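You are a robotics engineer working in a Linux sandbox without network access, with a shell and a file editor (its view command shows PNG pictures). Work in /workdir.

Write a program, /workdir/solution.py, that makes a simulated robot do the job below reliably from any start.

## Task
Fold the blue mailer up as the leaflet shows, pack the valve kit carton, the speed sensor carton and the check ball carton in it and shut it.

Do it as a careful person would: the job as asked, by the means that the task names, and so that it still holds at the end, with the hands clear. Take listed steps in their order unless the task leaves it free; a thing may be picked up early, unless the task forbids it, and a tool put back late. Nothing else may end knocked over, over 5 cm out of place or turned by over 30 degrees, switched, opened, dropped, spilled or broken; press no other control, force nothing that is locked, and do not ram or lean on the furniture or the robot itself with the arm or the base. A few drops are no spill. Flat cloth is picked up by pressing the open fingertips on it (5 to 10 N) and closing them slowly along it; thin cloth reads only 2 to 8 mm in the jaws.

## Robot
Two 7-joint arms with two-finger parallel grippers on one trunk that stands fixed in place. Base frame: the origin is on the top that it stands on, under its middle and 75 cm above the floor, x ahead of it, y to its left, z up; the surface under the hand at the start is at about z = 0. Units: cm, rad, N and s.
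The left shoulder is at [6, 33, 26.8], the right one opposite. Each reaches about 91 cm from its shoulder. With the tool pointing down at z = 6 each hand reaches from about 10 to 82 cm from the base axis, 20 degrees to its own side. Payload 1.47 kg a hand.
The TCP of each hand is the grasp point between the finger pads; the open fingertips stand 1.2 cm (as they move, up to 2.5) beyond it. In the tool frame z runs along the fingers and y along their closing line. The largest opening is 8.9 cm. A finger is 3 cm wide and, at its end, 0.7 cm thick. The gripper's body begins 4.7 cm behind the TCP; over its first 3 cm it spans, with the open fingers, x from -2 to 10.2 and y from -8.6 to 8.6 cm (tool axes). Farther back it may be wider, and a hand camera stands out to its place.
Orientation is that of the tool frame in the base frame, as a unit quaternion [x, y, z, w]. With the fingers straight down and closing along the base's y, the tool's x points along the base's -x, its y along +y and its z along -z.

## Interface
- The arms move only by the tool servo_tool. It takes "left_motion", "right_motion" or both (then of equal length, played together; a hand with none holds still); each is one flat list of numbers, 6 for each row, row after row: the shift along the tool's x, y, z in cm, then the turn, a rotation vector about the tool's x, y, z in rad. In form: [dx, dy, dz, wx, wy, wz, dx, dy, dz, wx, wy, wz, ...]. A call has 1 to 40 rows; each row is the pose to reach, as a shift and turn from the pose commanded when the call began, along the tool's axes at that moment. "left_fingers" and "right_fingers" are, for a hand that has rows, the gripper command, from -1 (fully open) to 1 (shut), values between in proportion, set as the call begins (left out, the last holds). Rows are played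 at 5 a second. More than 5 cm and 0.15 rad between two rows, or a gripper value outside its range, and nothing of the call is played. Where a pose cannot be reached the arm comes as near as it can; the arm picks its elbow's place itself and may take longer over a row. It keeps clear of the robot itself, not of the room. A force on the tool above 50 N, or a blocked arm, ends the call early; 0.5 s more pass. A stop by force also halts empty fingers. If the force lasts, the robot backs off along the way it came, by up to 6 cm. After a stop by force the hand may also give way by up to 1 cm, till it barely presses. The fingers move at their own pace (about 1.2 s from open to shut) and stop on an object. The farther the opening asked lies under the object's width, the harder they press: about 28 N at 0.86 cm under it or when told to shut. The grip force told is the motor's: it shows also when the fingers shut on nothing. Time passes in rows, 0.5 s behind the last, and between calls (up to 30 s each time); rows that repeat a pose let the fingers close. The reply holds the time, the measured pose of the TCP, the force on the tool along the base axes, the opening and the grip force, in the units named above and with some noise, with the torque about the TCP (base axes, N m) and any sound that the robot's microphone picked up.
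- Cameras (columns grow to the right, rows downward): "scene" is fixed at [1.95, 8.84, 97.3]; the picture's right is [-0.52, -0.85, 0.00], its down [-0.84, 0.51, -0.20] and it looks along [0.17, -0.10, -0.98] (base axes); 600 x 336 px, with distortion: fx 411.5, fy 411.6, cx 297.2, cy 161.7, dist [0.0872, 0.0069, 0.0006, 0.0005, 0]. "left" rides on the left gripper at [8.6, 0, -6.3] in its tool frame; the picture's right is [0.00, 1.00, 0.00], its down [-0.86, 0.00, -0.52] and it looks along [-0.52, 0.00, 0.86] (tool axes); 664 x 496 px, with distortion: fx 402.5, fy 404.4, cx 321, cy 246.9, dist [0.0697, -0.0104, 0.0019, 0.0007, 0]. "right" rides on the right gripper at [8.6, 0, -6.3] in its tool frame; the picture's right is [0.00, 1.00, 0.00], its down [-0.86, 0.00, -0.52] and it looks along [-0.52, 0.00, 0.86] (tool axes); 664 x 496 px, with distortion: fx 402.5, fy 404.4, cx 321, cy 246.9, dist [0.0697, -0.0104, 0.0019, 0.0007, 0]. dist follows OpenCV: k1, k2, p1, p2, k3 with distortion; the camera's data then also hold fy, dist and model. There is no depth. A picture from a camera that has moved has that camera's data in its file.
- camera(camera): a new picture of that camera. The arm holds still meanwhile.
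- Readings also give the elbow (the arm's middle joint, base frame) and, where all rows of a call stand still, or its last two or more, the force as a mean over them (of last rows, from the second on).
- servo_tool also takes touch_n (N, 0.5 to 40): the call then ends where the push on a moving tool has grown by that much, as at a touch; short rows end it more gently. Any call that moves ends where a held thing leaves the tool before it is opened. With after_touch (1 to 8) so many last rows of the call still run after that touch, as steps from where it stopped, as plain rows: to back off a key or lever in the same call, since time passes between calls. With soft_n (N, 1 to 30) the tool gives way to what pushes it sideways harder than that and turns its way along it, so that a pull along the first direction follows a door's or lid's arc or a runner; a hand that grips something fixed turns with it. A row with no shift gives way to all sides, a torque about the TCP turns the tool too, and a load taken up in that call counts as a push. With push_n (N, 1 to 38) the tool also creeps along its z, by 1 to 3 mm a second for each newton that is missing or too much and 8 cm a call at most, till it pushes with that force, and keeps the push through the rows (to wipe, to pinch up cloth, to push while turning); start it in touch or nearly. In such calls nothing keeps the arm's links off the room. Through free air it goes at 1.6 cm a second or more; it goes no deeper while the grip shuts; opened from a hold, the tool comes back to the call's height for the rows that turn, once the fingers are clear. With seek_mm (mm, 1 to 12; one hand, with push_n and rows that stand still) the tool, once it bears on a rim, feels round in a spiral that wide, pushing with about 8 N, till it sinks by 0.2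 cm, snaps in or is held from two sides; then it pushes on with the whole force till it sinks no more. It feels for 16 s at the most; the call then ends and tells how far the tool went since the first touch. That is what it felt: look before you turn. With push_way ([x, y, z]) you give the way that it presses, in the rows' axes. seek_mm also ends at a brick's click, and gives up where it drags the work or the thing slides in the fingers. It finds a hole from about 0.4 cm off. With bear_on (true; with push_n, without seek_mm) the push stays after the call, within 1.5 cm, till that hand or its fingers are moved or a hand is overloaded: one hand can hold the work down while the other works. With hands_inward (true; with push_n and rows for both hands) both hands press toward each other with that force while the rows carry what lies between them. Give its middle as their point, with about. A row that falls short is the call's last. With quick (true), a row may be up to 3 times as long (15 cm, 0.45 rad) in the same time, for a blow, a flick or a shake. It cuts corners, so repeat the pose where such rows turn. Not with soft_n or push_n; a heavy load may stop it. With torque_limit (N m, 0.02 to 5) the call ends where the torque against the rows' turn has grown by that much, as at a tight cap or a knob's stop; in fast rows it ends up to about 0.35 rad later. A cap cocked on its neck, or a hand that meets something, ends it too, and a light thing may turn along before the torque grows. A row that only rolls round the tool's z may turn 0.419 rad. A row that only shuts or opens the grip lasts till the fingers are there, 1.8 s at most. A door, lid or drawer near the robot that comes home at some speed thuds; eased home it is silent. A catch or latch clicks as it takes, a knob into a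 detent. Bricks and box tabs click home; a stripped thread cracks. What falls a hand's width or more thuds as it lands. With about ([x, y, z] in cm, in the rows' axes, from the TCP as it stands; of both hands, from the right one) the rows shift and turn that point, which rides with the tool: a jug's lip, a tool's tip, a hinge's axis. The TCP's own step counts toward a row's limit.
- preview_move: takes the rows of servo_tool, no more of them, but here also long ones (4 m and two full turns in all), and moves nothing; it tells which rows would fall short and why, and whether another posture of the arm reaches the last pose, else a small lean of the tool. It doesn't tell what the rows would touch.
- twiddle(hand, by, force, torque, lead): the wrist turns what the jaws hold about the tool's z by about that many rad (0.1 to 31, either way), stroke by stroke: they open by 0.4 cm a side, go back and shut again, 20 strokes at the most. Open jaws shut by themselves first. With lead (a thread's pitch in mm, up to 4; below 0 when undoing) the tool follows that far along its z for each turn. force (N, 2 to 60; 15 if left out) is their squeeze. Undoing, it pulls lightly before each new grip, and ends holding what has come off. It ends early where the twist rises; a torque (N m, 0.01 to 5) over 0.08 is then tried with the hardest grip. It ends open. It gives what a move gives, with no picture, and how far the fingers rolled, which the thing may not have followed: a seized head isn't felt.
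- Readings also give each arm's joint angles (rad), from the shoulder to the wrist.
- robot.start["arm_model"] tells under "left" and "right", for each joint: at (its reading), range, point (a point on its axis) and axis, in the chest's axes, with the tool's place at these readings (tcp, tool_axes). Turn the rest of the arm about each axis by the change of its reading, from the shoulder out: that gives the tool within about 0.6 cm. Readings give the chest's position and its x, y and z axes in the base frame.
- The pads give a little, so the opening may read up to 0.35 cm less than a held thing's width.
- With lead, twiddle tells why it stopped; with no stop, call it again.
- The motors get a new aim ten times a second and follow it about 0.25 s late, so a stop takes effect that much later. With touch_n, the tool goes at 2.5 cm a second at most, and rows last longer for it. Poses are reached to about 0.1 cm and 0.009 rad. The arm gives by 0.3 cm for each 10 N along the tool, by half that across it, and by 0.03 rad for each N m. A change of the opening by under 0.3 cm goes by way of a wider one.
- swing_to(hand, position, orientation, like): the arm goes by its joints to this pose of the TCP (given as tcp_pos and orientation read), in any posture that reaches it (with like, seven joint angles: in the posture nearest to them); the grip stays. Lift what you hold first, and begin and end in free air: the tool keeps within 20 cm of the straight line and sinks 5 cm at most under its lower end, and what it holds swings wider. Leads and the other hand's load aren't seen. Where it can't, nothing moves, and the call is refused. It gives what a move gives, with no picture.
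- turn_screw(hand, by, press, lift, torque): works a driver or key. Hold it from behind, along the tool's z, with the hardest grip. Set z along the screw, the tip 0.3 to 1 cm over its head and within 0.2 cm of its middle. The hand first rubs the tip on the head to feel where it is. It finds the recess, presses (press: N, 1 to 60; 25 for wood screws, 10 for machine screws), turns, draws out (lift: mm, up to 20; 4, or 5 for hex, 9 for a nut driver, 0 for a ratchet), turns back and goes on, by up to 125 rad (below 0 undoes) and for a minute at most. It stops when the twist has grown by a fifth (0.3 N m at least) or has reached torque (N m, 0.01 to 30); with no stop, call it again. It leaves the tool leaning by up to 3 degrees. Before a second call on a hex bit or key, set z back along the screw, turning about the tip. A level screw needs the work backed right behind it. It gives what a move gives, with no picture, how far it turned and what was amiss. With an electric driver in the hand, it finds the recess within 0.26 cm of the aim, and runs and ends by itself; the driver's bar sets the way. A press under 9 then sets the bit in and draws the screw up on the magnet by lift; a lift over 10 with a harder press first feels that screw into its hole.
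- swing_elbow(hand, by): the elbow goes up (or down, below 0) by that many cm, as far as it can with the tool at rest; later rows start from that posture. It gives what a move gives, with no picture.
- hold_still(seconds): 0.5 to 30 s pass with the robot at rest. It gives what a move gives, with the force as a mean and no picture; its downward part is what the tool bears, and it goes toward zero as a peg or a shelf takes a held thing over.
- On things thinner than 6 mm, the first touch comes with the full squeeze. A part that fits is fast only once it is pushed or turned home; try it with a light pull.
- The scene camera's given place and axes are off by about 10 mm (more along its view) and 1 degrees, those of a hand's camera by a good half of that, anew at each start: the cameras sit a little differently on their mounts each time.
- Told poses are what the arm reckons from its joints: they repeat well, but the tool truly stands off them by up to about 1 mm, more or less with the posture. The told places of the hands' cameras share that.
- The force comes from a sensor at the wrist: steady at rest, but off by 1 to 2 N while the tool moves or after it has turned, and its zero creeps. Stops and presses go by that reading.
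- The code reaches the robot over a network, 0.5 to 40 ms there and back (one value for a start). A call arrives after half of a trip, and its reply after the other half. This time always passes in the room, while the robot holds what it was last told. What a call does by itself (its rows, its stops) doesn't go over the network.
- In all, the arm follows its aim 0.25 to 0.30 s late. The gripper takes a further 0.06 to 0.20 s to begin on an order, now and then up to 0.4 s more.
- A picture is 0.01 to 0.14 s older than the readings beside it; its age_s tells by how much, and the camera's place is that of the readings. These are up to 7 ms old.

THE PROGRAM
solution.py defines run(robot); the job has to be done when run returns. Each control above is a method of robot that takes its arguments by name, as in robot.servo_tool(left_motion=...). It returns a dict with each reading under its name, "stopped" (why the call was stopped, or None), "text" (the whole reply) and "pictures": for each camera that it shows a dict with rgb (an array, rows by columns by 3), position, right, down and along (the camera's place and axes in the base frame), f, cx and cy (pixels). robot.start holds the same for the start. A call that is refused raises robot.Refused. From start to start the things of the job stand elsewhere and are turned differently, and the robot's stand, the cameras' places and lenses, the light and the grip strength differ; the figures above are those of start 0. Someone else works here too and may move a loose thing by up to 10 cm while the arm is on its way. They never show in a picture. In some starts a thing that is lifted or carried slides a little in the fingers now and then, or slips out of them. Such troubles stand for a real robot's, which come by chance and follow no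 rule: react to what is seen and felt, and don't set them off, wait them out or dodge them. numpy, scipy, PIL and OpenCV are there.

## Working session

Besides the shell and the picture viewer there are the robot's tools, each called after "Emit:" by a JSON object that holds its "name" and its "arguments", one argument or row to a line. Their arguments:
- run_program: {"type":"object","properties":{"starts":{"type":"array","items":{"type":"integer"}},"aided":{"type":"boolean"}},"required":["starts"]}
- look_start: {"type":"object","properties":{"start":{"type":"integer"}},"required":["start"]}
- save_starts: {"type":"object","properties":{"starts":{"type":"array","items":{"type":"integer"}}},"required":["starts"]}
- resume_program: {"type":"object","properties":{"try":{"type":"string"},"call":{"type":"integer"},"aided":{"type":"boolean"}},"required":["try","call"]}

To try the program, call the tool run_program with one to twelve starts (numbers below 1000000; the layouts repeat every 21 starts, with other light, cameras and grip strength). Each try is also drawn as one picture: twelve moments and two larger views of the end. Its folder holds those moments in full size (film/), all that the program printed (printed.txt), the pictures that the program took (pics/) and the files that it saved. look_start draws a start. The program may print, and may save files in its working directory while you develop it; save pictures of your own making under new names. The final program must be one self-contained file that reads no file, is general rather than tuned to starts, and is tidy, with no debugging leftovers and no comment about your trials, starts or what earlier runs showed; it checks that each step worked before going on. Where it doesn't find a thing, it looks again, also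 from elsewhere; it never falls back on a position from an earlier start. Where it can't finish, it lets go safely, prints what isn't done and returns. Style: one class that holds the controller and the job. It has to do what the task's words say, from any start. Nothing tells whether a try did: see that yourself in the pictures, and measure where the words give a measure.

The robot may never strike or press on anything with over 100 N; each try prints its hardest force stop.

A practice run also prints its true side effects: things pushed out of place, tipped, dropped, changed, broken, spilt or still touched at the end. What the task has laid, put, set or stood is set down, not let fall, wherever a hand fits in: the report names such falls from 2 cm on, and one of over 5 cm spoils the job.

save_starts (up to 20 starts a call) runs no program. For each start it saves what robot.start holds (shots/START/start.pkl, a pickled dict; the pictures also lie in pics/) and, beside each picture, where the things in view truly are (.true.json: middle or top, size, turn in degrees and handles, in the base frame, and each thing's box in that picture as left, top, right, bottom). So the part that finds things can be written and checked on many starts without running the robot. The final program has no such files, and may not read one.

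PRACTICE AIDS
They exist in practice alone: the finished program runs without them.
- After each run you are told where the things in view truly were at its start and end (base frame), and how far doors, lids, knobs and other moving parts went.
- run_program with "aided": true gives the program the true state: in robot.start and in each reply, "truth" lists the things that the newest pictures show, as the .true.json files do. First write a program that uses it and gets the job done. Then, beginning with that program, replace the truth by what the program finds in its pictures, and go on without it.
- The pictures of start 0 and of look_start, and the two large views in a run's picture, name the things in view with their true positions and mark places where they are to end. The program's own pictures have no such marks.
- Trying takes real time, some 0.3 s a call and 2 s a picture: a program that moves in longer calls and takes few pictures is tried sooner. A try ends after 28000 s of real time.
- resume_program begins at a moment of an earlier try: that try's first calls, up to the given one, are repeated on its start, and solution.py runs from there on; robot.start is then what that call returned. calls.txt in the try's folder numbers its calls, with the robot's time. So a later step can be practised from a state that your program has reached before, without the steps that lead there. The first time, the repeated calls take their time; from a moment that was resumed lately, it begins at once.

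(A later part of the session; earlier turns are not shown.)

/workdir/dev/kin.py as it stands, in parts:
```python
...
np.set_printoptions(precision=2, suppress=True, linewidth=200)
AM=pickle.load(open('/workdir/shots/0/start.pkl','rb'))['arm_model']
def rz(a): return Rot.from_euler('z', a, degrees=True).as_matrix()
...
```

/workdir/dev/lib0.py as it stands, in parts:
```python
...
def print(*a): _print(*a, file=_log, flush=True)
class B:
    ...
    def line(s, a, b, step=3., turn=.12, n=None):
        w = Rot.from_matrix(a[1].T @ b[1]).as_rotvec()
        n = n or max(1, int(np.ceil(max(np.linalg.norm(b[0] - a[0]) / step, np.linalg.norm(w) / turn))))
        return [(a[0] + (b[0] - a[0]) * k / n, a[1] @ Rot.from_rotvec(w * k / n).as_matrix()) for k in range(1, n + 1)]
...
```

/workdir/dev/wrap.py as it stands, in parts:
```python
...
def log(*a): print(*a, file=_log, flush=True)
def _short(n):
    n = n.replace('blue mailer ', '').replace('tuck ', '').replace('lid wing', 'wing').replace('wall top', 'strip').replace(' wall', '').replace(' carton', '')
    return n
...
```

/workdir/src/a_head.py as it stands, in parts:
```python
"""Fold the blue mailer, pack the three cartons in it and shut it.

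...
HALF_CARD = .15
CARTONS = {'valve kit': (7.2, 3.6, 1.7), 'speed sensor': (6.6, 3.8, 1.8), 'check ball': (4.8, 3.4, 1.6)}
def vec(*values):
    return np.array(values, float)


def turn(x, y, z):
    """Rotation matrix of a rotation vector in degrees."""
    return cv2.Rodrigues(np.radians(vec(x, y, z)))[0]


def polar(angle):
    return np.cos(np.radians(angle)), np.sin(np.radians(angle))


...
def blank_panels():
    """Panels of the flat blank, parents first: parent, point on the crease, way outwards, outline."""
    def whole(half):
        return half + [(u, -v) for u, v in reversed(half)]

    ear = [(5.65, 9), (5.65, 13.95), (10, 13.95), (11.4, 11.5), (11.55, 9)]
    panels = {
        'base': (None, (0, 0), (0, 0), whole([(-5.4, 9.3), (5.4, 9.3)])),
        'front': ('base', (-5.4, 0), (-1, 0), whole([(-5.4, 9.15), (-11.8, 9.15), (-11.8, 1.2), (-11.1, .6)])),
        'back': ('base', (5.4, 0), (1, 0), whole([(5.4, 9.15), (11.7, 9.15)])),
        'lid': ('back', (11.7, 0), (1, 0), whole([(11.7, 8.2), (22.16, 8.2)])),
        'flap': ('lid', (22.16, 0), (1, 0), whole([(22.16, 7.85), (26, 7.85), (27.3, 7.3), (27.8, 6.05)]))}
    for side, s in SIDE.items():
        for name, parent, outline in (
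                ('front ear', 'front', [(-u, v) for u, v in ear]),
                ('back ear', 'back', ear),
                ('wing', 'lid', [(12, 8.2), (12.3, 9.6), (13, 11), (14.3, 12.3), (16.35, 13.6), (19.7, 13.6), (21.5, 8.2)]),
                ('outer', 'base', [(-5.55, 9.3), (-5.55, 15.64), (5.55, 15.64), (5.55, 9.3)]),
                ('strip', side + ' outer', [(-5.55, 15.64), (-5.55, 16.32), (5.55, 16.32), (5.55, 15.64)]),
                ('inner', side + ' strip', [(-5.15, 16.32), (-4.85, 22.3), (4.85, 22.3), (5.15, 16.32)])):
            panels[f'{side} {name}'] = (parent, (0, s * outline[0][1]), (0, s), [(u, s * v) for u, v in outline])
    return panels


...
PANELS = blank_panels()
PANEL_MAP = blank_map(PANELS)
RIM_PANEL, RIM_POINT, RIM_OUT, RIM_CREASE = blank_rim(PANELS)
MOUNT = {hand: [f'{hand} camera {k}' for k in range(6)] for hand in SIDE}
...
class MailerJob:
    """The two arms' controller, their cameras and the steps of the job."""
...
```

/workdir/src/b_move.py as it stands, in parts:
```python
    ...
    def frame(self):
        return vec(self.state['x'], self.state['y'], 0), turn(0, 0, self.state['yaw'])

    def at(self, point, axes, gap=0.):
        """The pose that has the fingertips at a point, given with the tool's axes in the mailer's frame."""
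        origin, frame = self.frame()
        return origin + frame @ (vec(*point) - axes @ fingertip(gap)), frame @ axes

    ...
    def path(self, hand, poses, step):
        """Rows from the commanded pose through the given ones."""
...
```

View /workdir/tmp/m.png

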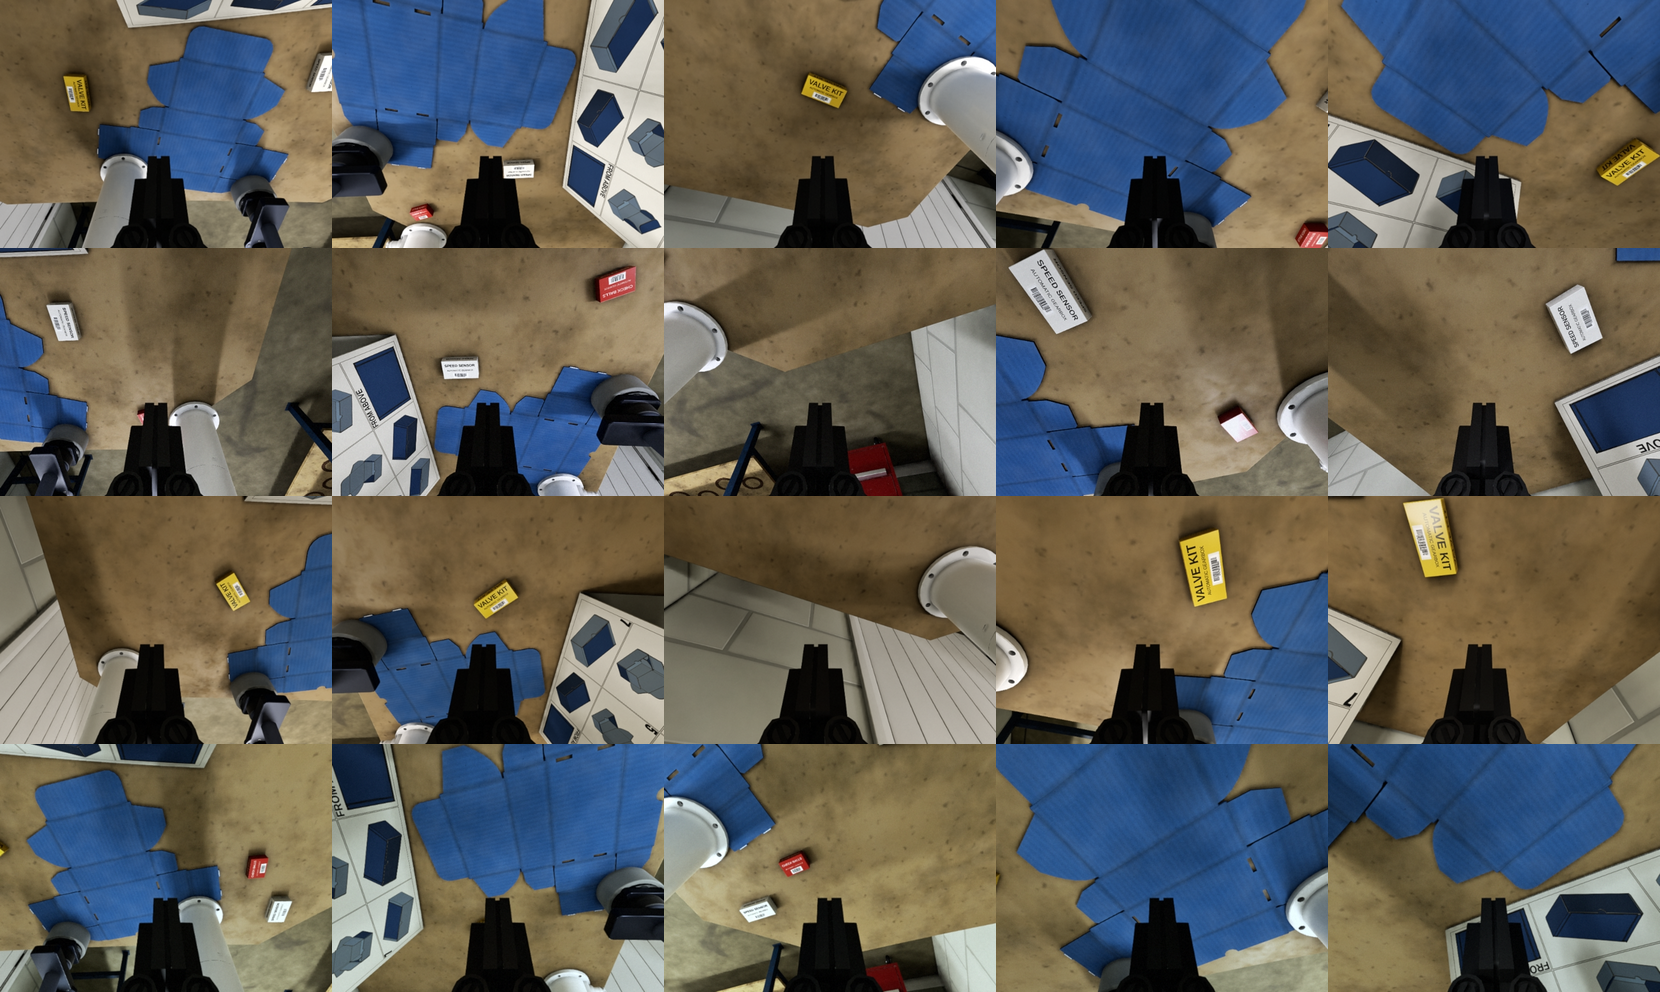

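```bash
cd /workdir; cat > src/c_see.py <<'EOF'
    # ---------------------------------------------------------------- seeing

    def picture(self, hand):
        """A hand camera's picture, with the points where blue card meets the brown of table or cut edge."""
        self.last = self.robot.camera(camera=hand)
        view = dict(self.last['pictures'][hand], hand=hand)
        colour = cv2.GaussianBlur(view['rgb'].astype(np.float32), (0, 0), .9)
        red, blue = colour[..., 0], colour[..., 2]
        blueness = view['blueness'] = (blue - red) / (blue + red + 12)
        card = (blueness > 0).astype(np.uint8)
        rows, columns = np.nonzero((card - cv2.erode(card, np.ones((3, 3), np.uint8)))[4:-4, 4:-4])
        pixels = np.stack([columns, rows], 1) + 4.
        smooth = cv2.GaussianBlur(np.clip(blueness, -.3, .3), (0, 0), 1.6)
        slope = np.stack([self.sample(np.gradient(smooth, axis=axis), pixels) for axis in (1, 0)], 1)
        out = -slope / (np.linalg.norm(slope, axis=1, keepdims=True) + 1e-9)
        profile = self.sample(blueness, pixels[:, None] + np.arange(-3, 5)[:, None] * out[:, None])
        crisp = (profile[:, :2].min(1) > .2) & (profile[:, 5:].min(1) < -.15)
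        crossing = np.clip(profile[:, 3] / np.maximum(profile[:, 3] - profile[:, 4], 1e-3), 0, 1.5)
        view['edge'], view['edge out'] = (pixels + crossing[:, None] * out)[crisp], out[crisp]
        return view

    @staticmethod
    def sample(image, pixels):
        """The image's values at these pixels; 0 outside it."""
        flat = pixels.reshape(-1, 2).astype(np.float32)
        padded = np.concatenate([flat, np.zeros((1024 - len(flat) % 1024, 2), np.float32)]).reshape(-1, 1024, 2)
        return cv2.remap(image, padded, None, cv2.INTER_LINEAR).ravel()[:len(flat)].reshape(pixels.shape[:-1])

    @staticmethod
    def eye(view, state):
        """Where the camera truly is and how it is turned."""
        error = [state[name] for name in MOUNT[view['hand']]]
        axes = np.stack([view['right'], view['down'], view['along']], 1)
        return view['position'] + axes @ error[:3], axes @ turn(*error[3:])

    def project(self, view, state, points):
        position, axes = self.eye(view, state)
        ahead = (points - position) @ axes
        depth = np.maximum(ahead[..., 2], .1)
        x, y = np.clip(ahead[..., 0] / depth, -1.5, 1.5), np.clip(ahead[..., 1] / depth, -1.5, 1.5)
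        k1, k2, p1, p2, k3 = view['dist']
        square = x * x + y * y
        gain = 1 + square * (k1 + square * (k2 + square * k3))
        return np.stack([view['f'] * (x * gain + 2 * p1 * x * y + p2 * (square + 2 * x * x)) + view['cx'],
                         view['fy'] * (y * gain + 2 * p2 * x * y + p1 * (square + 2 * y * y)) + view['cy']], -1)

    def unproject(self, view, pixels, height):
        """The points at this height that the pixels show."""
        position, axes = self.eye(view, self.state)
        lens = np.array([[view['f'], 0, view['cx']], [0, view['fy'], view['cy']], [0, 0, 1]])
        flat = cv2.undistortPoints(pixels.reshape(-1, 1, 2).astype(float), lens, np.array(view['dist'])).reshape(-1, 2)
        rays = np.c_[flat, np.ones(len(flat))] @ axes.T
        return position + rays * (height - position[2]) / np.minimum(rays[:, 2:], -1e-3)

    @staticmethod
    def panel_poses(state):
        """Axes and origins that take each panel from the flat blank to where it is."""
        poses = {'base': (turn(0, 0, state['yaw']), vec(state['x'], state['y'], HALF_CARD))}
        for name, (parent, crease, out, _) in list(PANELS.items())[1:]:
            axes, origin = poses[parent]
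            fold = turn(out[1] * state[name], -out[0] * state[name], 0)
            poses[name] = axes @ fold, origin + axes @ (vec(*crease, 0) - fold @ vec(*crease, 0))
        return [np.array(column) for column in zip(*poses.values())]

    def place(self, state, panel, points):
        axes, origins = self.panel_poses(state)
        return np.einsum('nij,nj->ni', axes[panel], points) + origins[panel]

    def outline(self, view, state):
        """The edges of the card that the view should show: panel, point on it, way outwards across
        the line of sight, and whether the table or the room lies behind."""
        axes, origins = self.panel_poses(state)
        position, _ = self.eye(view, state)
        eyes = np.einsum('kji,kj->ki', axes, position - origins)

        def cards_on_the_way(points):
            """Per panel, how far in front of each point the line of sight meets it."""
            rays = np.einsum('kji,nj->kni', axes, self.place(state, RIM_PANEL, points) - position)
            share = -eyes[:, None, 2] / (rays[..., 2] + 1e-9)
            cell = np.clip(np.round((eyes[:, None, :2] + share[..., None] * rays[..., :2]) * 10 + 300), 0, 599).astype(int)
            met = (PANEL_MAP[cell[..., 0], cell[..., 1]] == np.arange(len(PANELS))[:, None]) & (share > 0)
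            return np.where(met, (1 - share) * distance, -np.inf)

        sight = eyes[RIM_PANEL] - RIM_POINT
        distance = np.linalg.norm(sight, axis=1)
        sight /= distance[:, None]
        out = np.cross(sight, np.cross(RIM_OUT, (0, 0, 1))) * -np.sign(sight[:, 2:])
        out /= np.linalg.norm(out, axis=1, keepdims=True) + 1e-9
        out *= np.sign((out * RIM_OUT).sum(1, keepdims=True))
        points = RIM_POINT + HALF_CARD * np.where(RIM_CREASE[:, None], out, np.sign(sight) * (0, 0, 1))
        others = np.arange(len(PANELS))[:, None] != RIM_PANEL
        hidden = ((cards_on_the_way(points) > .5) & others).any(0)
        free = ~((cards_on_the_way(points + .4 * out) > -np.inf) & others).any(0)
        cut_shows = ~RIM_CREASE & ((sight * RIM_OUT).sum(1) * 2 * HALF_CARD * view['f'] / distance > 2.5)
        pixels = self.project(view, state, self.place(state, RIM_PANEL, points))
        framed = ((pixels > 4) & (pixels < np.array(view['blueness'].shape[::-1]) - 5)).all(1)
        shown = framed & ~hidden & (free | cut_shows) & (abs(sight[:, 2]) > .08)
        return RIM_PANEL[shown], points[shown], out[shown], free[shown]

    def votes(self, view, state, points, out, width):
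        """For each point of an outline: 1 with card inside and table outside, -1 against that, else 0."""
        inside, outside = (self.sample(view['blueness'], self.project(view, state, points + way * width * out))
                           for way in (-1, 1))
        return ((inside > .2) & (outside < -.15)).astype(int) - ((inside < -.15) | (outside > .3))

    def silhouette(self, view, state):
        panel, points, out, free = self.outline(view, state)
        inner, outer = (self.place(state, panel[free], p[free]) for p in (points, points + out))
        return inner, outer - inner

    def agreement(self, views, state, width=.3):
        """How many points of the silhouette the pictures confirm, and how many they deny."""
        votes = np.concatenate([self.votes(view, state, *self.silhouette(view, state), width) for view in views])
        return int((votes > 0).sum()), int((votes < 0).sum())

    def search(self, views, state, reach, twist):
        """The state with the mailer at the place within reach where its silhouette fits best."""
        shifts = np.stack(np.meshgrid(*(np.arange(-r, r + .1) for r in reach), [0.]), -1).reshape(-1, 1, 3)
        yaws = np.arange(-twist, twist + .1, 3)
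        centre = vec(state['x'], state['y'], 0)
        score = np.zeros((len(yaws), len(shifts)))
        flat = not any(state[name] > 10 for name in list(PANELS)[1:])
        for view in views:
            if flat:
                points = self.place(state, RIM_PANEL, RIM_POINT)[~RIM_CREASE]
                out = RIM_OUT[~RIM_CREASE] @ turn(0, 0, state['yaw']).T
            else:
                points, out = self.silhouette(view, state)
            some = slice(None, None, 1 + len(points) // 90)
            for k, yaw in enumerate(yaws):
                twisted = turn(0, 0, yaw).T
                votes = self.votes(view, state, centre + (points[some] - centre) @ twisted + shifts, out[some] @ twisted, .9)
                score[k] += np.where(votes < 0, -.3, votes).sum(1)
        k, n = np.unravel_index(score.argmax(), score.shape)
        return dict(state, x=state['x'] + shifts[n, 0, 0], y=state['y'] + shifts[n, 0, 1], yaw=state['yaw'] + yaws[k])

    def fit(self, views, state, doubt, windows=(1.6, 1.6, 1., 1., .6, .6, .35, .35, .22, .22)):
        """Move the values named in doubt till the card's edges lie on those in the pictures.
        Returns the state and the doubt that is left."""
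        names, prior = list(doubt), vec(*(self.state[name] for name in doubt))
        weight = np.diag(1 / vec(*doubt.values()) ** 2)
        state = dict(state)
        for window in windows:
            matrix, pull = weight.copy(), weight @ (prior - [state[name] for name in names])
            for view in views:
                panel, points, out, _ = self.outline(view, state)
                if not len(panel) or not len(view['edge']):
                    continue
                pixels = self.project(view, state, self.place(state, panel, points))
                along = self.project(view, state, self.place(state, panel, points + .1 * RIM_ALONG(panel, out))) - pixels
        return state
EOF
python3 - <<'EOF'
import re
s=open('/workdir/src/c_see.py').read()
i=s.index("    def fit(self")
s=s[:i]+'''    def fit(self, views, state, doubt, windows=(1.6, 1.6, 1., 1., .6, .6, .35, .35, .22, .22)):
        """Move the values named in doubt till the card's edges lie on those in the pictures.
        Returns the state and the doubt that is left."""
        names, state = list(doubt), dict(state)
        prior, weight = vec(*(state[name] for name in names)), np.diag(1 / vec(*doubt.values()) ** 2)
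        for window in windows:
            matrix, pull = weight.copy(), weight @ (prior - [state[name] for name in names])
            for view in views:
                shown, points, out, _ = self.outline(view, state)
                if not shown.any() or not len(view['edge']):
                    continue

                def image(values, shift=0.):
                    return self.project(view, values, self.place(values, RIM_PANEL[shown], points + shift))

                pixels = image(state)
                across = (image(state, .1 * out) - pixels) * 10
                normal = (image(state, .1 * np.cross(RIM_OUT[shown], (0, 0, 1))) - pixels) @ [[0, 1], [-1, 0]]
                normal *= np.sign((normal * across).sum(1, keepdims=True)) / np.linalg.norm(normal, axis=1, keepdims=True)
                scale = np.maximum((normal * across).sum(1), 3)
                spread = 2.2 * window * np.median(scale)
                distance, nearest = cKDTree(np.c_[view['edge'], spread * view['edge out']]).query(np.c_[pixels, spread * normal])
                miss = ((view['edge'][nearest] - pixels) * normal).sum(1) / scale
                trust = np.clip(1 - (miss / window) ** 2, 0, 1) ** 2 * (distance < 1.3 * window * scale + 2) / .2 ** 2
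                slopes = np.stack([((image(dict(state, **{name: state[name] + .01})) - pixels) * normal).sum(1)
                                   for name in names], 1) / (.01 * scale[:, None])
                matrix += slopes.T @ (trust[:, None] * slopes)
                pull += slopes.T @ (trust * miss)
            for name, change in zip(names, np.linalg.solve(matrix, pull)):
                state[name] += change
        return state, dict(zip(names, np.sqrt(np.diag(np.linalg.inv(matrix)))))

'''
s=s.replace("return RIM_PANEL[shown], points[shown], out[shown], free[shown]","return shown, points[shown], out[shown], free[shown]")
s=s.replace('''"""The edges of the card that the view should show: panel, point on it, way outwards across
        the line of sight, and whether the table or the room lies behind."""''','''"""Which points of the card's rim the view should show; for these, their place on the panel,
        the way outwards across the line of sight, and whether no card lies behind."""''')
s=s.replace('''        panel, points, out, free = self.outline(view, state)
        inner, outer = (self.place(state, panel[free], p[free])''','''        shown, points, out, free = self.outline(view, state)
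        inner, outer = (self.place(state, RIM_PANEL[shown][free], p[free])''')
s=s.replace(" * -np.sign(sight[:, 2:])\n","\n")
open('/workdir/src/c_see.py','w').write(s)
EOF
cat > dev/off.py <<'EOF'
"""offline access to the program's vision on saved pictures"""
import glob, json, pickle, sys, types, os, time
import numpy as np, cv2
from PIL import Image
np.set_printoptions(precision=2, suppress=True, linewidth=220)
P = types.ModuleType('P'); exec(compile(''.join(open(f).read() for f in sorted(glob.glob('/workdir/src/*.py'))), 'prog', 'exec'), P.__dict__)
START = pickle.load(open('/workdir/shots/0/start.pkl', 'rb'))
def load(f):
    c = json.load(open(f[:-4] + '.json')); c = {k: (np.array(v) if isinstance(v, list) else v) for k, v in c.items()}
    c['rgb'] = np.array(Image.open(f).convert('RGB')); return c
class Fake:
    start = START
    def camera(s, camera): return dict(START, pictures={camera: s.pic})
def job(): return P.MailerJob(Fake())
def short(n): return n.replace('blue mailer ', '').replace('tuck ', '').replace('lid wing', 'wing').replace('wall top', 'strip').replace(' wall', '').replace(' carton', '')
def view(j, f):
    j.robot.pic = load(f); v = j.picture('left' if 'left' in os.path.basename(f) else 'right'); v['file'] = f
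    t = os.path.dirname(f) + '/../t%s.json' % os.path.basename(f)[:3]
    if os.path.exists(t):
        d = json.load(open(t)); v['T'] = {short(x['name']): x for x in d['truth'] or []}; v['state'] = d['state']
    return v
def files(run): return sorted(f for f in glob.glob('/workdir/runs/%s/pics/*.png' % run) if 'scene' not in f and '/000_' not in f)
def draw(j, v, state, scale=1.):
    im = cv2.resize(v['rgb'], None, fx=scale, fy=scale, interpolation=cv2.INTER_CUBIC)
    for p in v['edge']: im[int((p[1] + .5) * scale), int((p[0] + .5) * scale)] = (255, 255, 255)
    shown, pts, out, free = j.outline(v, state)
    for p, f in zip(j.project(v, state, j.place(state, P.RIM_PANEL[shown], pts)), free):
        cv2.circle(im, tuple(int(x) for x in (p + .5) * scale * 16 - 8), 24, (255, 0, 0) if f else (0, 255, 0), -1, cv2.LINE_AA, 4)
    cv2.putText(im, os.path.basename(v['file'])[:-4], (3, 14), 0, .5, (255, 255, 0), 1)
    return im
def sheet(ims, cols=2, f='/workdir/tmp/m.png'):
    ims = ims + [0 * ims[0]] * (-len(ims) % cols)
    Image.fromarray(np.vstack([np.hstack(ims[i:i + cols]) for i in range(0, len(ims), cols)])).save(f)
EOF
cat > tmp/t1.py <<'EOF'
import sys; sys.path.insert(0,'/workdir/dev')
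from off import *
allp=[]
for s in (21,23,24,31,33,36):
    j=job(); t0=time.time(); vs=[view(j,f) for f in files('067_start%d'%s)]
    T={}; [T.update(v['T']) for v in vs]; m=T['blue mailer']; t1=time.time()
    st=j.search(vs[:2],dict(j.state,x=11),(10,26),27); t2=time.time()
    doubt=dict(x=10,y=10,yaw=20,**{n:.6 for h in P.MOUNT for n in P.MOUNT[h]})
    tr=np.array([*m['centre'][:2],m['yaw']+90]); e=lambda st:np.array([st['x'],st['y'],st['yaw']])-tr
    a,_=j.fit(vs[:4],st,doubt); t3=time.time()
    b,sg=j.fit(vs,a,doubt)
    print(s,e(st),e(a),e(b),j.agreement(vs,b),np.array([b[n] for h in P.MOUNT for n in P.MOUNT[h]]),'t',np.diff([t0,t1,t2,t3,time.time()]))
    j.state=b
    for v in vs:
        q=j.unproject(v,v['edge'],.3); o,M=j.frame(); q=(q-o)@M
        near=np.linalg.norm(j.unproject(v,v['edge'],.3)-v['position'],axis=1)<32
        allp.append(q[near,:2])
    if s==23: sheet([draw(j,v,b) for v in (vs[0],vs[3],vs[6],vs[8])])
print(np.array(list(sg.values())))
np.save('tmp/edges.npy',np.concatenate(allp))
EOF
python3 tmp/t1.py
```

```text
Traceback (most recent call last):
  File "/workdir/tmp/t1.py", line 6, in <module>
    T={}; [T.update(v['T']) for v in vs]; m=T['blue mailer']; t1=time.time()
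                    ~^^^^^
KeyError: 'T'
```

View /workdir/tmp/m.png

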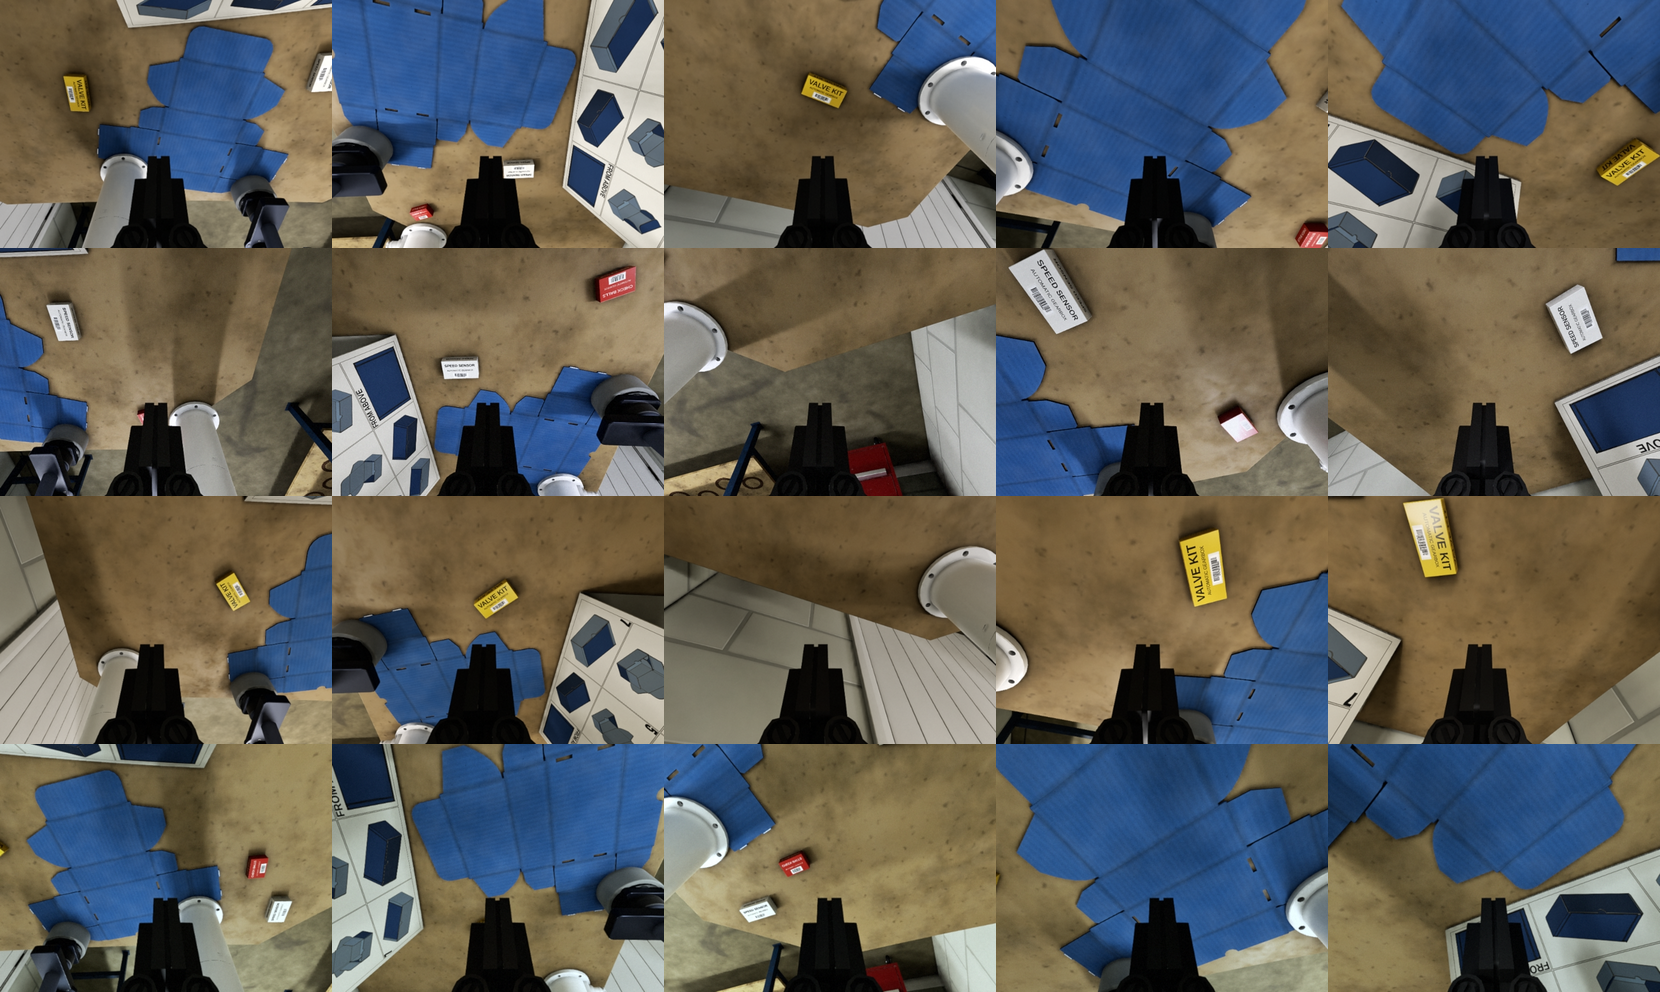

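```bash
cd /workdir; ls runs/067_start21/pics | tr '\n' ' '; ls runs/067_start21/t*json | xargs -n1 basename | tr '\n' ' '; head -12 runs/067_start21/calls.txt | cut -c1-150
```

```text
000_left.json 000_left.png 000_right.json 000_right.png 000_scene.json 000_scene.png 008_left.json 008_left.png 009_right.json 009_right.png 012_left.json 012_left.png 013_right.json 013_right.png 016_left.json 016_left.png 017_right.json 017_right.png 020_left.json 020_left.png 021_right.json 021_right.png 024_left.json 024_left.png 025_right.json 025_right.png t006.json t007.json t009.json t010.json t012.json t013.json t015.json t016.json t018.json t019.json 1 1.4 s servo_tool
2 5.0 s swing_to
3 7.2 s servo_tool
4 11.2 s swing_to
5 12.1 s servo_tool
6 12.1 s camera
7 12.1 s camera
8 16.9 s servo_tool
9 16.9 s camera
10 16.9 s camera
11 25.2 s servo_tool
12 25.2 s camera
```

```bash
cd /workdir; python3 - <<'EOF'
s=open('dev/off.py').read()
s=s.replace("""    t = os.path.dirname(f) + '/../t%s.json' % os.path.basename(f)[:3]
    if os.path.exists(t):
        d = json.load(open(t));""","""    run = os.path.dirname(os.path.dirname(f)); ts = sorted(glob.glob(run + '/t[0-9]*.json')); fs = files(os.path.basename(run))
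    if ts and f in fs[-len(ts):]:
        t = ts[fs[-len(ts):].index(f)]; v['call'] = int(os.path.basename(t)[1:-5])
        d = json.load(open(t));""")
open('dev/off.py','w').write(s)
EOF
python3 tmp/t1.py
```

```text
21 [ 0.  -1.1  2. ] [0.16 0.05 0.18] [0.15 0.05 0.17] (1190, 56) [-0.13 -0.14 -0.22  0.35 -0.23  0.27 -0.54  0.42 -0.24 -0.56 -0.48  0.66] t [0.29 0.62 0.38 0.96]
23 [ 0.5  0.7 -1. ] [ 0.33 -0.03 -0.15] [ 0.24  0.01 -0.09] (873, 14) [ 0.16 -0.21 -0.34 -0.21  0.03  0.34  0.13  0.08 -0.26  0.07  0.2  -0.03] t [0.27 0.33 0.37 0.89]
24 [-0.4  0.5 -1. ] [ 0.12  0.   -0.34] [ 0.1  -0.03 -0.34] (930, 62) [ 0.57  0.   -0.07 -0.25 -0.67 -0.27  0.41  0.13 -0.58  0.37  0.09 -0.09] t [0.22 0.34 0.38 0.85]Traceback (most recent call last):
  File "/workdir/tmp/t1.py", line 15, in <module>
    q=j.unproject(v,v['edge'],.3); o,M=j.frame(); q=(q-o)@M
  File "prog", line 300, in unproject
cv2.error: OpenCV(4.12.0) /io/opencv/modules/calib3d/src/undistort.dispatch.cpp:347: error: (-215:Assertion failed) CV_IS_MAT(_src) && CV_IS_MAT(_dst) && (_src->rows == 1 || _src->cols == 1) && (_dst->rows == 1 || _dst->cols == 1) && _src->cols + _src->rows - 1 == _dst->rows + _dst->cols - 1 && (CV_MAT_TYPE(_src->type) == CV_32FC2 || CV_MAT_TYPE(_src->type) == CV_64FC2) && (CV_MAT_TYPE(_dst->type) == CV_32FC2 || CV_MAT_TYPE(_dst->type) == CV_64FC2) in function 'cvUndistortPointsInternal'
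```

```bash
cd /workdir; cat > tmp/t1.py <<'EOF'
import sys; sys.path.insert(0,'/workdir/dev')
from off import *
allp=[]
for s in (21,23,24,31,33,36):
    j=job(); vs=[view(j,f) for f in files('067_start%d'%s)]
    T={}; [T.update(v['T']) for v in vs]; m=T['blue mailer']
    st=j.search(vs[:2],dict(j.state,x=11),(10,26),27)
    doubt=dict(x=10,y=10,yaw=20,**{n:.6 for h in P.MOUNT for n in P.MOUNT[h]})
    tr=np.array([*m['centre'][:2],m['yaw']+90])
    f=T['flap']['centre']; tr[2]=np.degrees(np.arctan2(f[1]-tr[1],f[0]-tr[0]))
    e=lambda st:np.array([st['x'],st['y'],st['yaw']])-tr
    a,_=j.fit(vs[:4],st,doubt)
    b,sg=j.fit(vs,a,doubt)
    print(s,e(a),e(b),j.agreement(vs,b),np.array([b[n] for h in P.MOUNT for n in P.MOUNT[h]]))
    j.state=dict(b,x=tr[0],y=tr[1]) if len(sys.argv)>1 else b
    for v in vs:
        if len(v['edge'])==0: continue
        w=j.unproject(v,v['edge'],.3); o,M=j.frame(); q=(w-o)@M
        allp.append(q[np.linalg.norm(w-v['position'],axis=1)<34,:2])
q=np.concatenate(allp); q[:,1]=abs(q[:,1]); S=38
im=np.zeros((24*S,42*S,3),np.float32); k=((q+[13,0])*S).astype(int); k=k[(k>=0).all(1)&(k[:,0]<42*S)&(k[:,1]<24*S)]
np.add.at(im,(k[:,1],k[:,0]),70); im=np.clip(im,0,255).astype(np.uint8)
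for u in range(-12,29): cv2.line(im,((u+13)*S,0),((u+13)*S,24*S),(0,40,60),1); cv2.putText(im,str(u),((u+13)*S-6,24*S-4),0,.4,(255,255,0),1)
for u in range(24): cv2.line(im,(0,u*S),(42*S,u*S),(0,40,60),1); cv2.putText(im,str(u),(0,u*S+4),0,.4,(255,255,0),1)
for p in P.RIM_POINT[~P.RIM_CREASE]: cv2.circle(im,(int((p[0]+13)*S),int(p[1]*S)),2,(255,0,0),-1)
Image.fromarray(im).save('tmp/m.png'); np.save('tmp/edges.npy',q)
EOF
python3 tmp/t1.py truth
```

```text
21 [0.16 0.05 0.01] [ 0.15  0.05 -0.  ] (1190, 56) [-0.13 -0.14 -0.22  0.35 -0.23  0.27 -0.54  0.42 -0.24 -0.56 -0.48  0.66]
23 [ 0.33 -0.03 -0.07] [ 0.24  0.01 -0.01] (873, 14) [ 0.16 -0.21 -0.34 -0.21  0.03  0.34  0.13  0.08 -0.26  0.07  0.2  -0.03]
24 [ 0.12  0.   -0.05] [ 0.1  -0.03 -0.05] (930, 62) [ 0.57  0.   -0.07 -0.25 -0.67 -0.27  0.41  0.13 -0.58  0.37  0.09 -0.09]
31 [ 0.2   0.08 -0.12] [ 0.15  0.06 -0.17] (921, 26) [ 0.67 -0.42 -0.34 -0.75 -0.55 -0.3   0.14  0.39  0.51  0.42 -0.26 -0.15]
33 [0.07 0.01 0.1 ] [ 0.02 -0.01  0.1 ] (919, 16) [ 0.48  0.51  0.56  0.13  0.29 -0.03 -0.3   0.19  0.73  0.08  0.2   0.59]
36 [ 0.19 -0.25  0.04] [ 0.16 -0.28  0.17] (814, 46) [-0.58 -0.61  0.18  0.18  0.12 -0.45  0.33 -0.02  0.56  0.26  0.25  0.31]
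```

View /workdir/tmp/m.png

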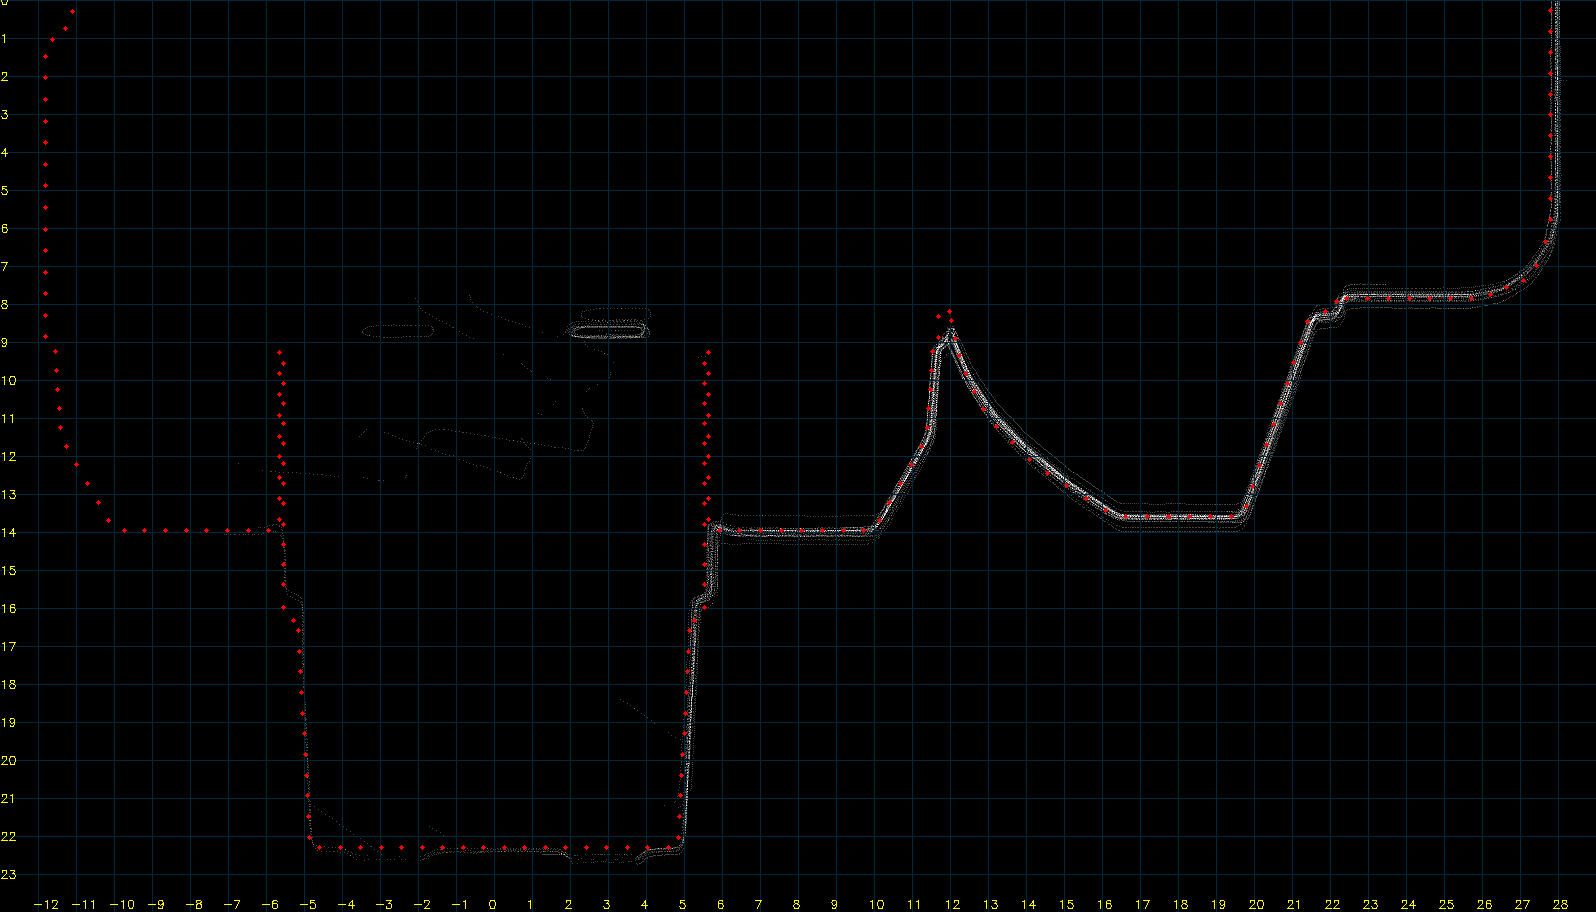

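```bash
cd /workdir; python3 - <<'EOF'
s=open('src/a_head.py').read()
s=s.replace("ear = [(5.65, 9), (5.65, 13.95), (10, 13.95), (11.4, 11.5), (11.55, 9)]","""ear = [(5.68, 9), (5.68, 14), (9.9, 14), (11.35, 11.55), (11.5, 9)]
    wing = [(11.85, 8.2), (12.15, 9.3), (12.9, 10.75), (14, 11.9), (15, 12.7), (16.35, 13.6), (19.55, 13.6), (21.5, 8.2)]""")
s=s.replace("('wing', 'lid', [(12, 8.2), (12.3, 9.6), (13, 11), (14.3, 12.3), (16.35, 13.6), (19.7, 13.6), (21.5, 8.2)])","('wing', 'lid', wing)")
s=s.replace("whole([(22.16, 7.85), (26, 7.85), (27.3, 7.3), (27.8, 6.05)])","whole([(22.16, 7.8), (25.8, 7.8), (26.8, 7.5), (27.5, 6.8), (27.83, 5.7)])")
s=s.replace("[(-5.55, 9.3), (-5.55, 15.64), (5.55, 15.64), (5.55, 9.3)]","[(-5.6, 9.3), (-5.6, 15.64), (5.6, 15.64), (5.6, 9.3)]")
s=s.replace("[(-5.55, 15.64), (-5.55, 16.32), (5.55, 16.32), (5.55, 15.64)]","[(-5.2, 15.64), (-5.17, 16.32), (5.17, 16.32), (5.2, 15.64)]")
s=s.replace("[(-5.15, 16.32), (-4.85, 22.3), (4.85, 22.3), (5.15, 16.32)]","[(-5.17, 16.32), (-4.88, 22.38), (4.88, 22.38), (5.17, 16.32)]")
open('src/a_head.py','w').write(s)
EOF
cat >> src/c_see.py <<'EOF'
    def spot_cartons(self, view):
        """The cartons that a picture shows whole: per name its place, bearing, size as it lies and misfit."""
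        colour = cv2.GaussianBlur(view['rgb'].astype(np.float32), (0, 0), .8) + 6
        brown = view['blueness'] < -.15
        if brown.mean() < .03:
            return {}
        red, green, blue = np.moveaxis(np.log(colour / np.median(colour[brown], 0)), 2, 0)
        reds = (red - green > .45) & (red > -1.3)
        yellows = (blue - green < -.55) & (red - green < .2) & (green > -.7)
        pales = (blue - green > .22) & (view['blueness'] < .2) & (blue > -.3)
        blues = view['blueness'] > .2
        ground = (brown & ~reds & ~yellows & ~pales) | blues
        found = {}
        for mask in (reds, yellows, pales, reds | yellows | pales):
            mask = cv2.morphologyEx(mask.astype(np.uint8), cv2.MORPH_CLOSE, np.ones((5, 5), np.uint8))
            mask = cv2.morphologyEx(mask, cv2.MORPH_OPEN, np.ones((3, 3), np.uint8))
            for contour in cv2.findContours(mask, cv2.RETR_EXTERNAL, cv2.CHAIN_APPROX_SIMPLE)[0]:
                hull = cv2.convexHull(contour)
                left, top, width, height = cv2.boundingRect(hull)
                if (not 200 < cv2.contourArea(hull) < 60000 or min(left, top) < 2
                        or left + width > mask.shape[1] - 2 or top + height > mask.shape[0] - 2):
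                    continue
                region = cv2.fillConvexPoly(np.zeros_like(mask), hull, 1)
                ring = cv2.dilate(region, np.ones((15, 15), np.uint8)) > cv2.dilate(region, np.ones((5, 5), np.uint8))
                region = region > 0
                if ground[ring].mean() < .6 or mask[region].mean() < .5 or blues[region].mean() > .1:
                    continue
                name = ('check ball' if reds[region].mean() > .1 else
                        'valve kit' if yellows[region].mean() > .1 else 'speed sensor')
                carton = self.fit_carton(view, hull.reshape(-1, 2), CARTONS[name])
                if carton and carton['misfit'] < found.get(name, {'misfit': .25})['misfit']:
                    found[name] = carton
        return found

    def fit_carton(self, view, hull, size):
        """The block of this size, lying flat or on its long side, whose picture best fills the hull."""
        centre, sides, angle = cv2.minAreaRect(self.unproject(view, hull, size[2] / 2)[:, :2].astype(np.float32))
        if not (-8 < centre[0] < 55 and abs(centre[1]) < 66 and .7 * size[0] < max(sides) < 2 * size[0]):
            return None
        ways = np.array(polar(np.arange(0, 360, 15)))
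        reach = (hull @ ways).max(0) + .5
        pixel = np.linalg.norm(vec(*centre, 0) - view['position']) / view['f']
        corners = np.array(list(itertools.product((-.5, .5), (-.5, .5), (0, 1))))
        options = []
        for lying, handicap in ((vec(*size), 0), (vec(size[0], size[2], size[1]), .1)):
            def misses(place):
                points = (corners * lying) @ turn(0, 0, place[2]).T + vec(place[0], place[1], 0)
                return ((self.project(view, self.state, points) @ ways).max(0) - reach) * pixel

            for yaw in (angle, angle + 90):
                best = least_squares(misses, [*centre, yaw], x_scale=[1, 1, 20], max_nfev=15)
                options.append({'place': best.x[:2], 'yaw': best.x[2], 'size': lying,
                                'misfit': np.sqrt(np.mean(best.fun ** 2)) + handicap})
        return min(options, key=lambda option: option['misfit'])

EOF
cat > tmp/t2.py <<'EOF'
import sys; sys.path.insert(0,'/workdir/dev')
from off import *
bad=[]
for s in (21,23,24,31,33,36):
    j=job(); vs=[view(j,f) for f in files('067_start%d'%s)]
    T={}; [T.update(v['T']) for v in vs]; m=T['blue mailer']
    st=j.search(vs[:2],dict(j.state,x=11),(10,26),27)
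    doubt=dict(x=10,y=10,yaw=20,**{n:.6 for h in P.MOUNT for n in P.MOUNT[h]})
    j.state,_=j.fit(vs,st,doubt); b=j.state
    print(s,np.array([b['x'],b['y']])-m['centre'][:2],j.agreement(vs,b))
    t0=time.time()
    for n in P.CARTONS: 
        o=[]
        for k,v in enumerate(vs):
            if 'c' not in v: v['c']=j.spot_cartons(v)
            c=v['c'].get(n); t=T[n]
            if c: o.append('%d:%.1f/%.0f/%.2f%s'%(k,np.linalg.norm(c['place']-t['centre'][:2]),(c['yaw']-t['yaw']+90)%180-90,c['misfit'],'S' if c['size'][2]>2 else ''))
            elif n in v['T']:
                x=v['T'][n]['box']
                if min(x[:2])>2 and x[2]<661 and x[3]<493: o.append('%d:MISS'%k); bad.append(cv2.resize(cv2.getRectSubPix(v['rgb'],(150,150),((x[0]+x[2])/2,(x[1]+x[3])/2)),(200,200)))
        print('  ',n,*o)
    print(time.time()-t0)
if bad: sheet(bad,7)
EOF
python3 tmp/t2.py
```

```text
21 [0.14 0.05] (1248, 33)Traceback (most recent call last):
  File "/workdir/tmp/t2.py", line 19, in <module>
    x=v['T'][n]['box']
      ~~~~~~~~~^^^^^^^
KeyError: 'box'
```

View /workdir/tmp/m.png

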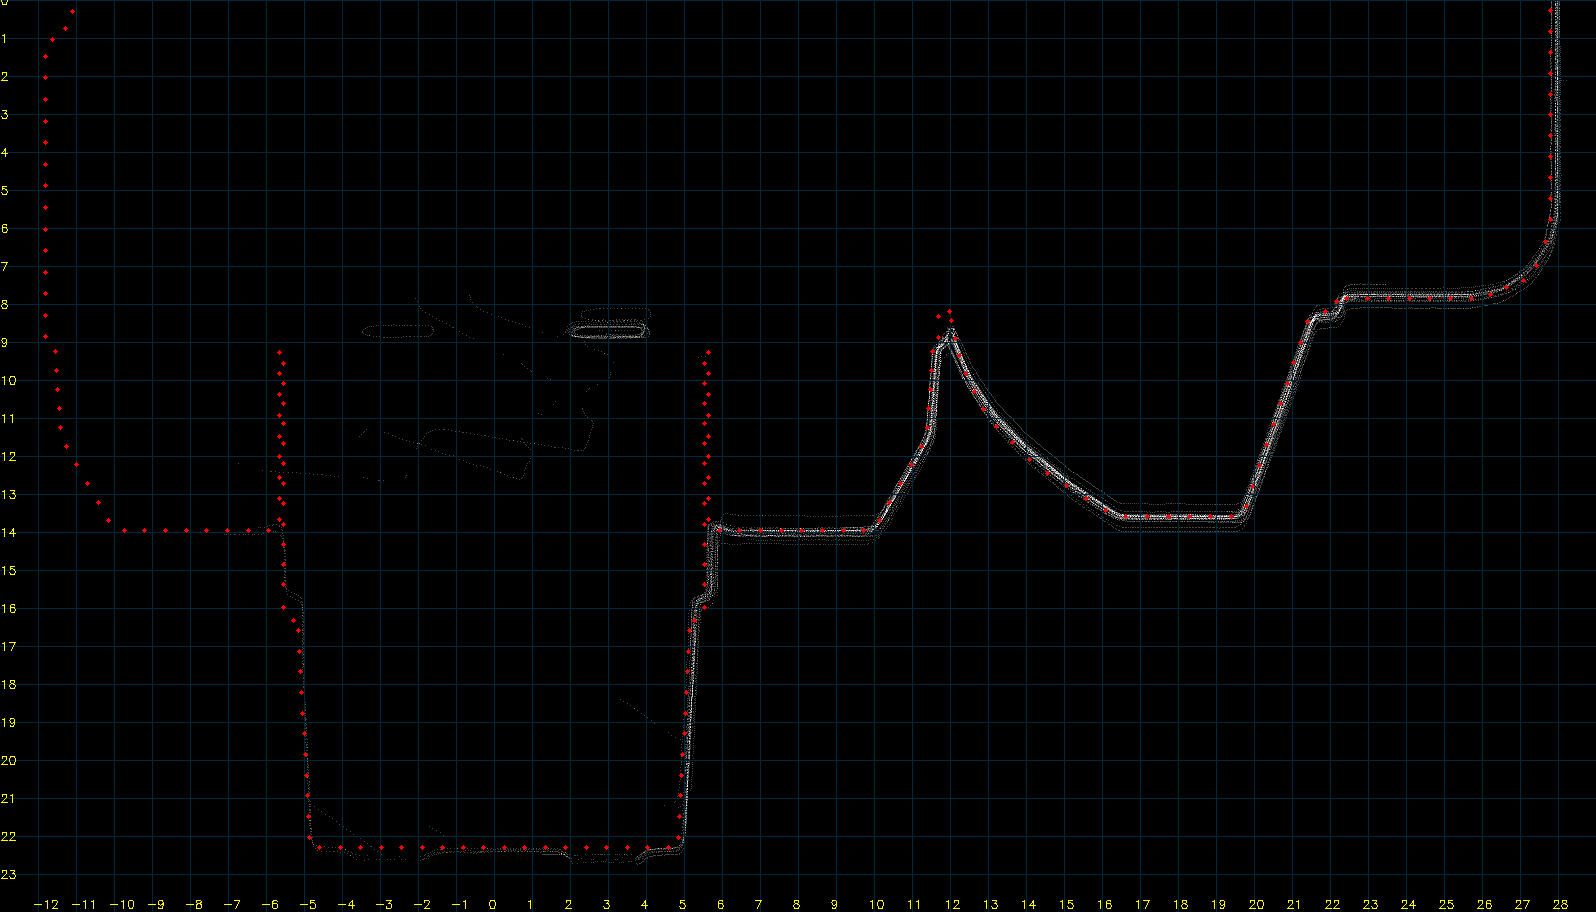

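```bash
cd /workdir; python3 - <<'EOF'
s=open('tmp/t2.py').read()
s=s.replace("x=v['T'][n]['box']","q=j.project(v,j.state,np.array([t['centre']])+[[a,b,0] for a in(-3,3) for b in(-3,3)]); x=[*q.min(0),*q.max(0)]")
open('tmp/t2.py','w').write(s)
EOF
python3 tmp/t2.py
```

```text
21 [0.14 0.05] (1248, 33)
   valve kit 0:MISS 3:MISS 6:0.0/0/0.18 8:0.1/-0/0.08
   speed sensor 1:0.2/1/0.13 2:MISS 3:0.1/1/0.04 9:0.1/0/0.03
   check ball 1:0.1/1/0.12 2:MISS 7:0.1/0/0.07 9:0.1/-1/0.06
0.47208547592163086
23 [0.25 0.03] (922, 0)
   valve kit 0:0.0/0/0.16 4:0.1/1/0.07
   speed sensor 1:0.4/-1/0.25 2:0.4/-1/0.17 3:0.3/0/0.16 9:0.2/-1/0.03
   check ball 1:MISS 2:0.2/1/0.17 3:0.1/-1/0.14 7:0.4/-0/0.15
0.4942657947540283
24 [ 0.11 -0.05] (963, 57)
   valve kit 0:MISS 2:MISS 3:MISS 8:0.1/0/0.09
   speed sensor 1:0.3/1/0.16 5:0.2/1/0.07
   check ball 1:0.0/-1/0.17 5:0.1/-0/0.14
0.6186943054199219
31 [0.16 0.01] (952, 16)
   valve kit 0:0.1/0/0.18 2:MISS 3:MISS 8:0.2/-1/0.09
   speed sensor 1:MISS 5:0.4/-1/0.22S
   check ball 5:0.0/-0/0.10 9:0.0/1/0.09
0.38784074783325195
33 [ 0.03 -0.07] (974, 3)
   valve kit 0:MISS 2:0.2/1/0.14 3:MISS 6:MISS 8:0.3/-1/0.20
   speed sensor 1:MISS 5:0.3/-1/0.21
   check ball 1:0.0/1/0.16 5:0.1/-1/0.17
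0.457460880279541
36 [ 0.16 -0.2 ] (829, 35)
   valve kit 0:MISS 4:0.3/-3/0.21
   speed sensor 1:MISS 2:MISS 3:0.3/-1/0.18 7:MISS
   check ball 0:MISS 1:MISS 2:MISS 7:0.1/-2/0.15
0.7498152256011963
```

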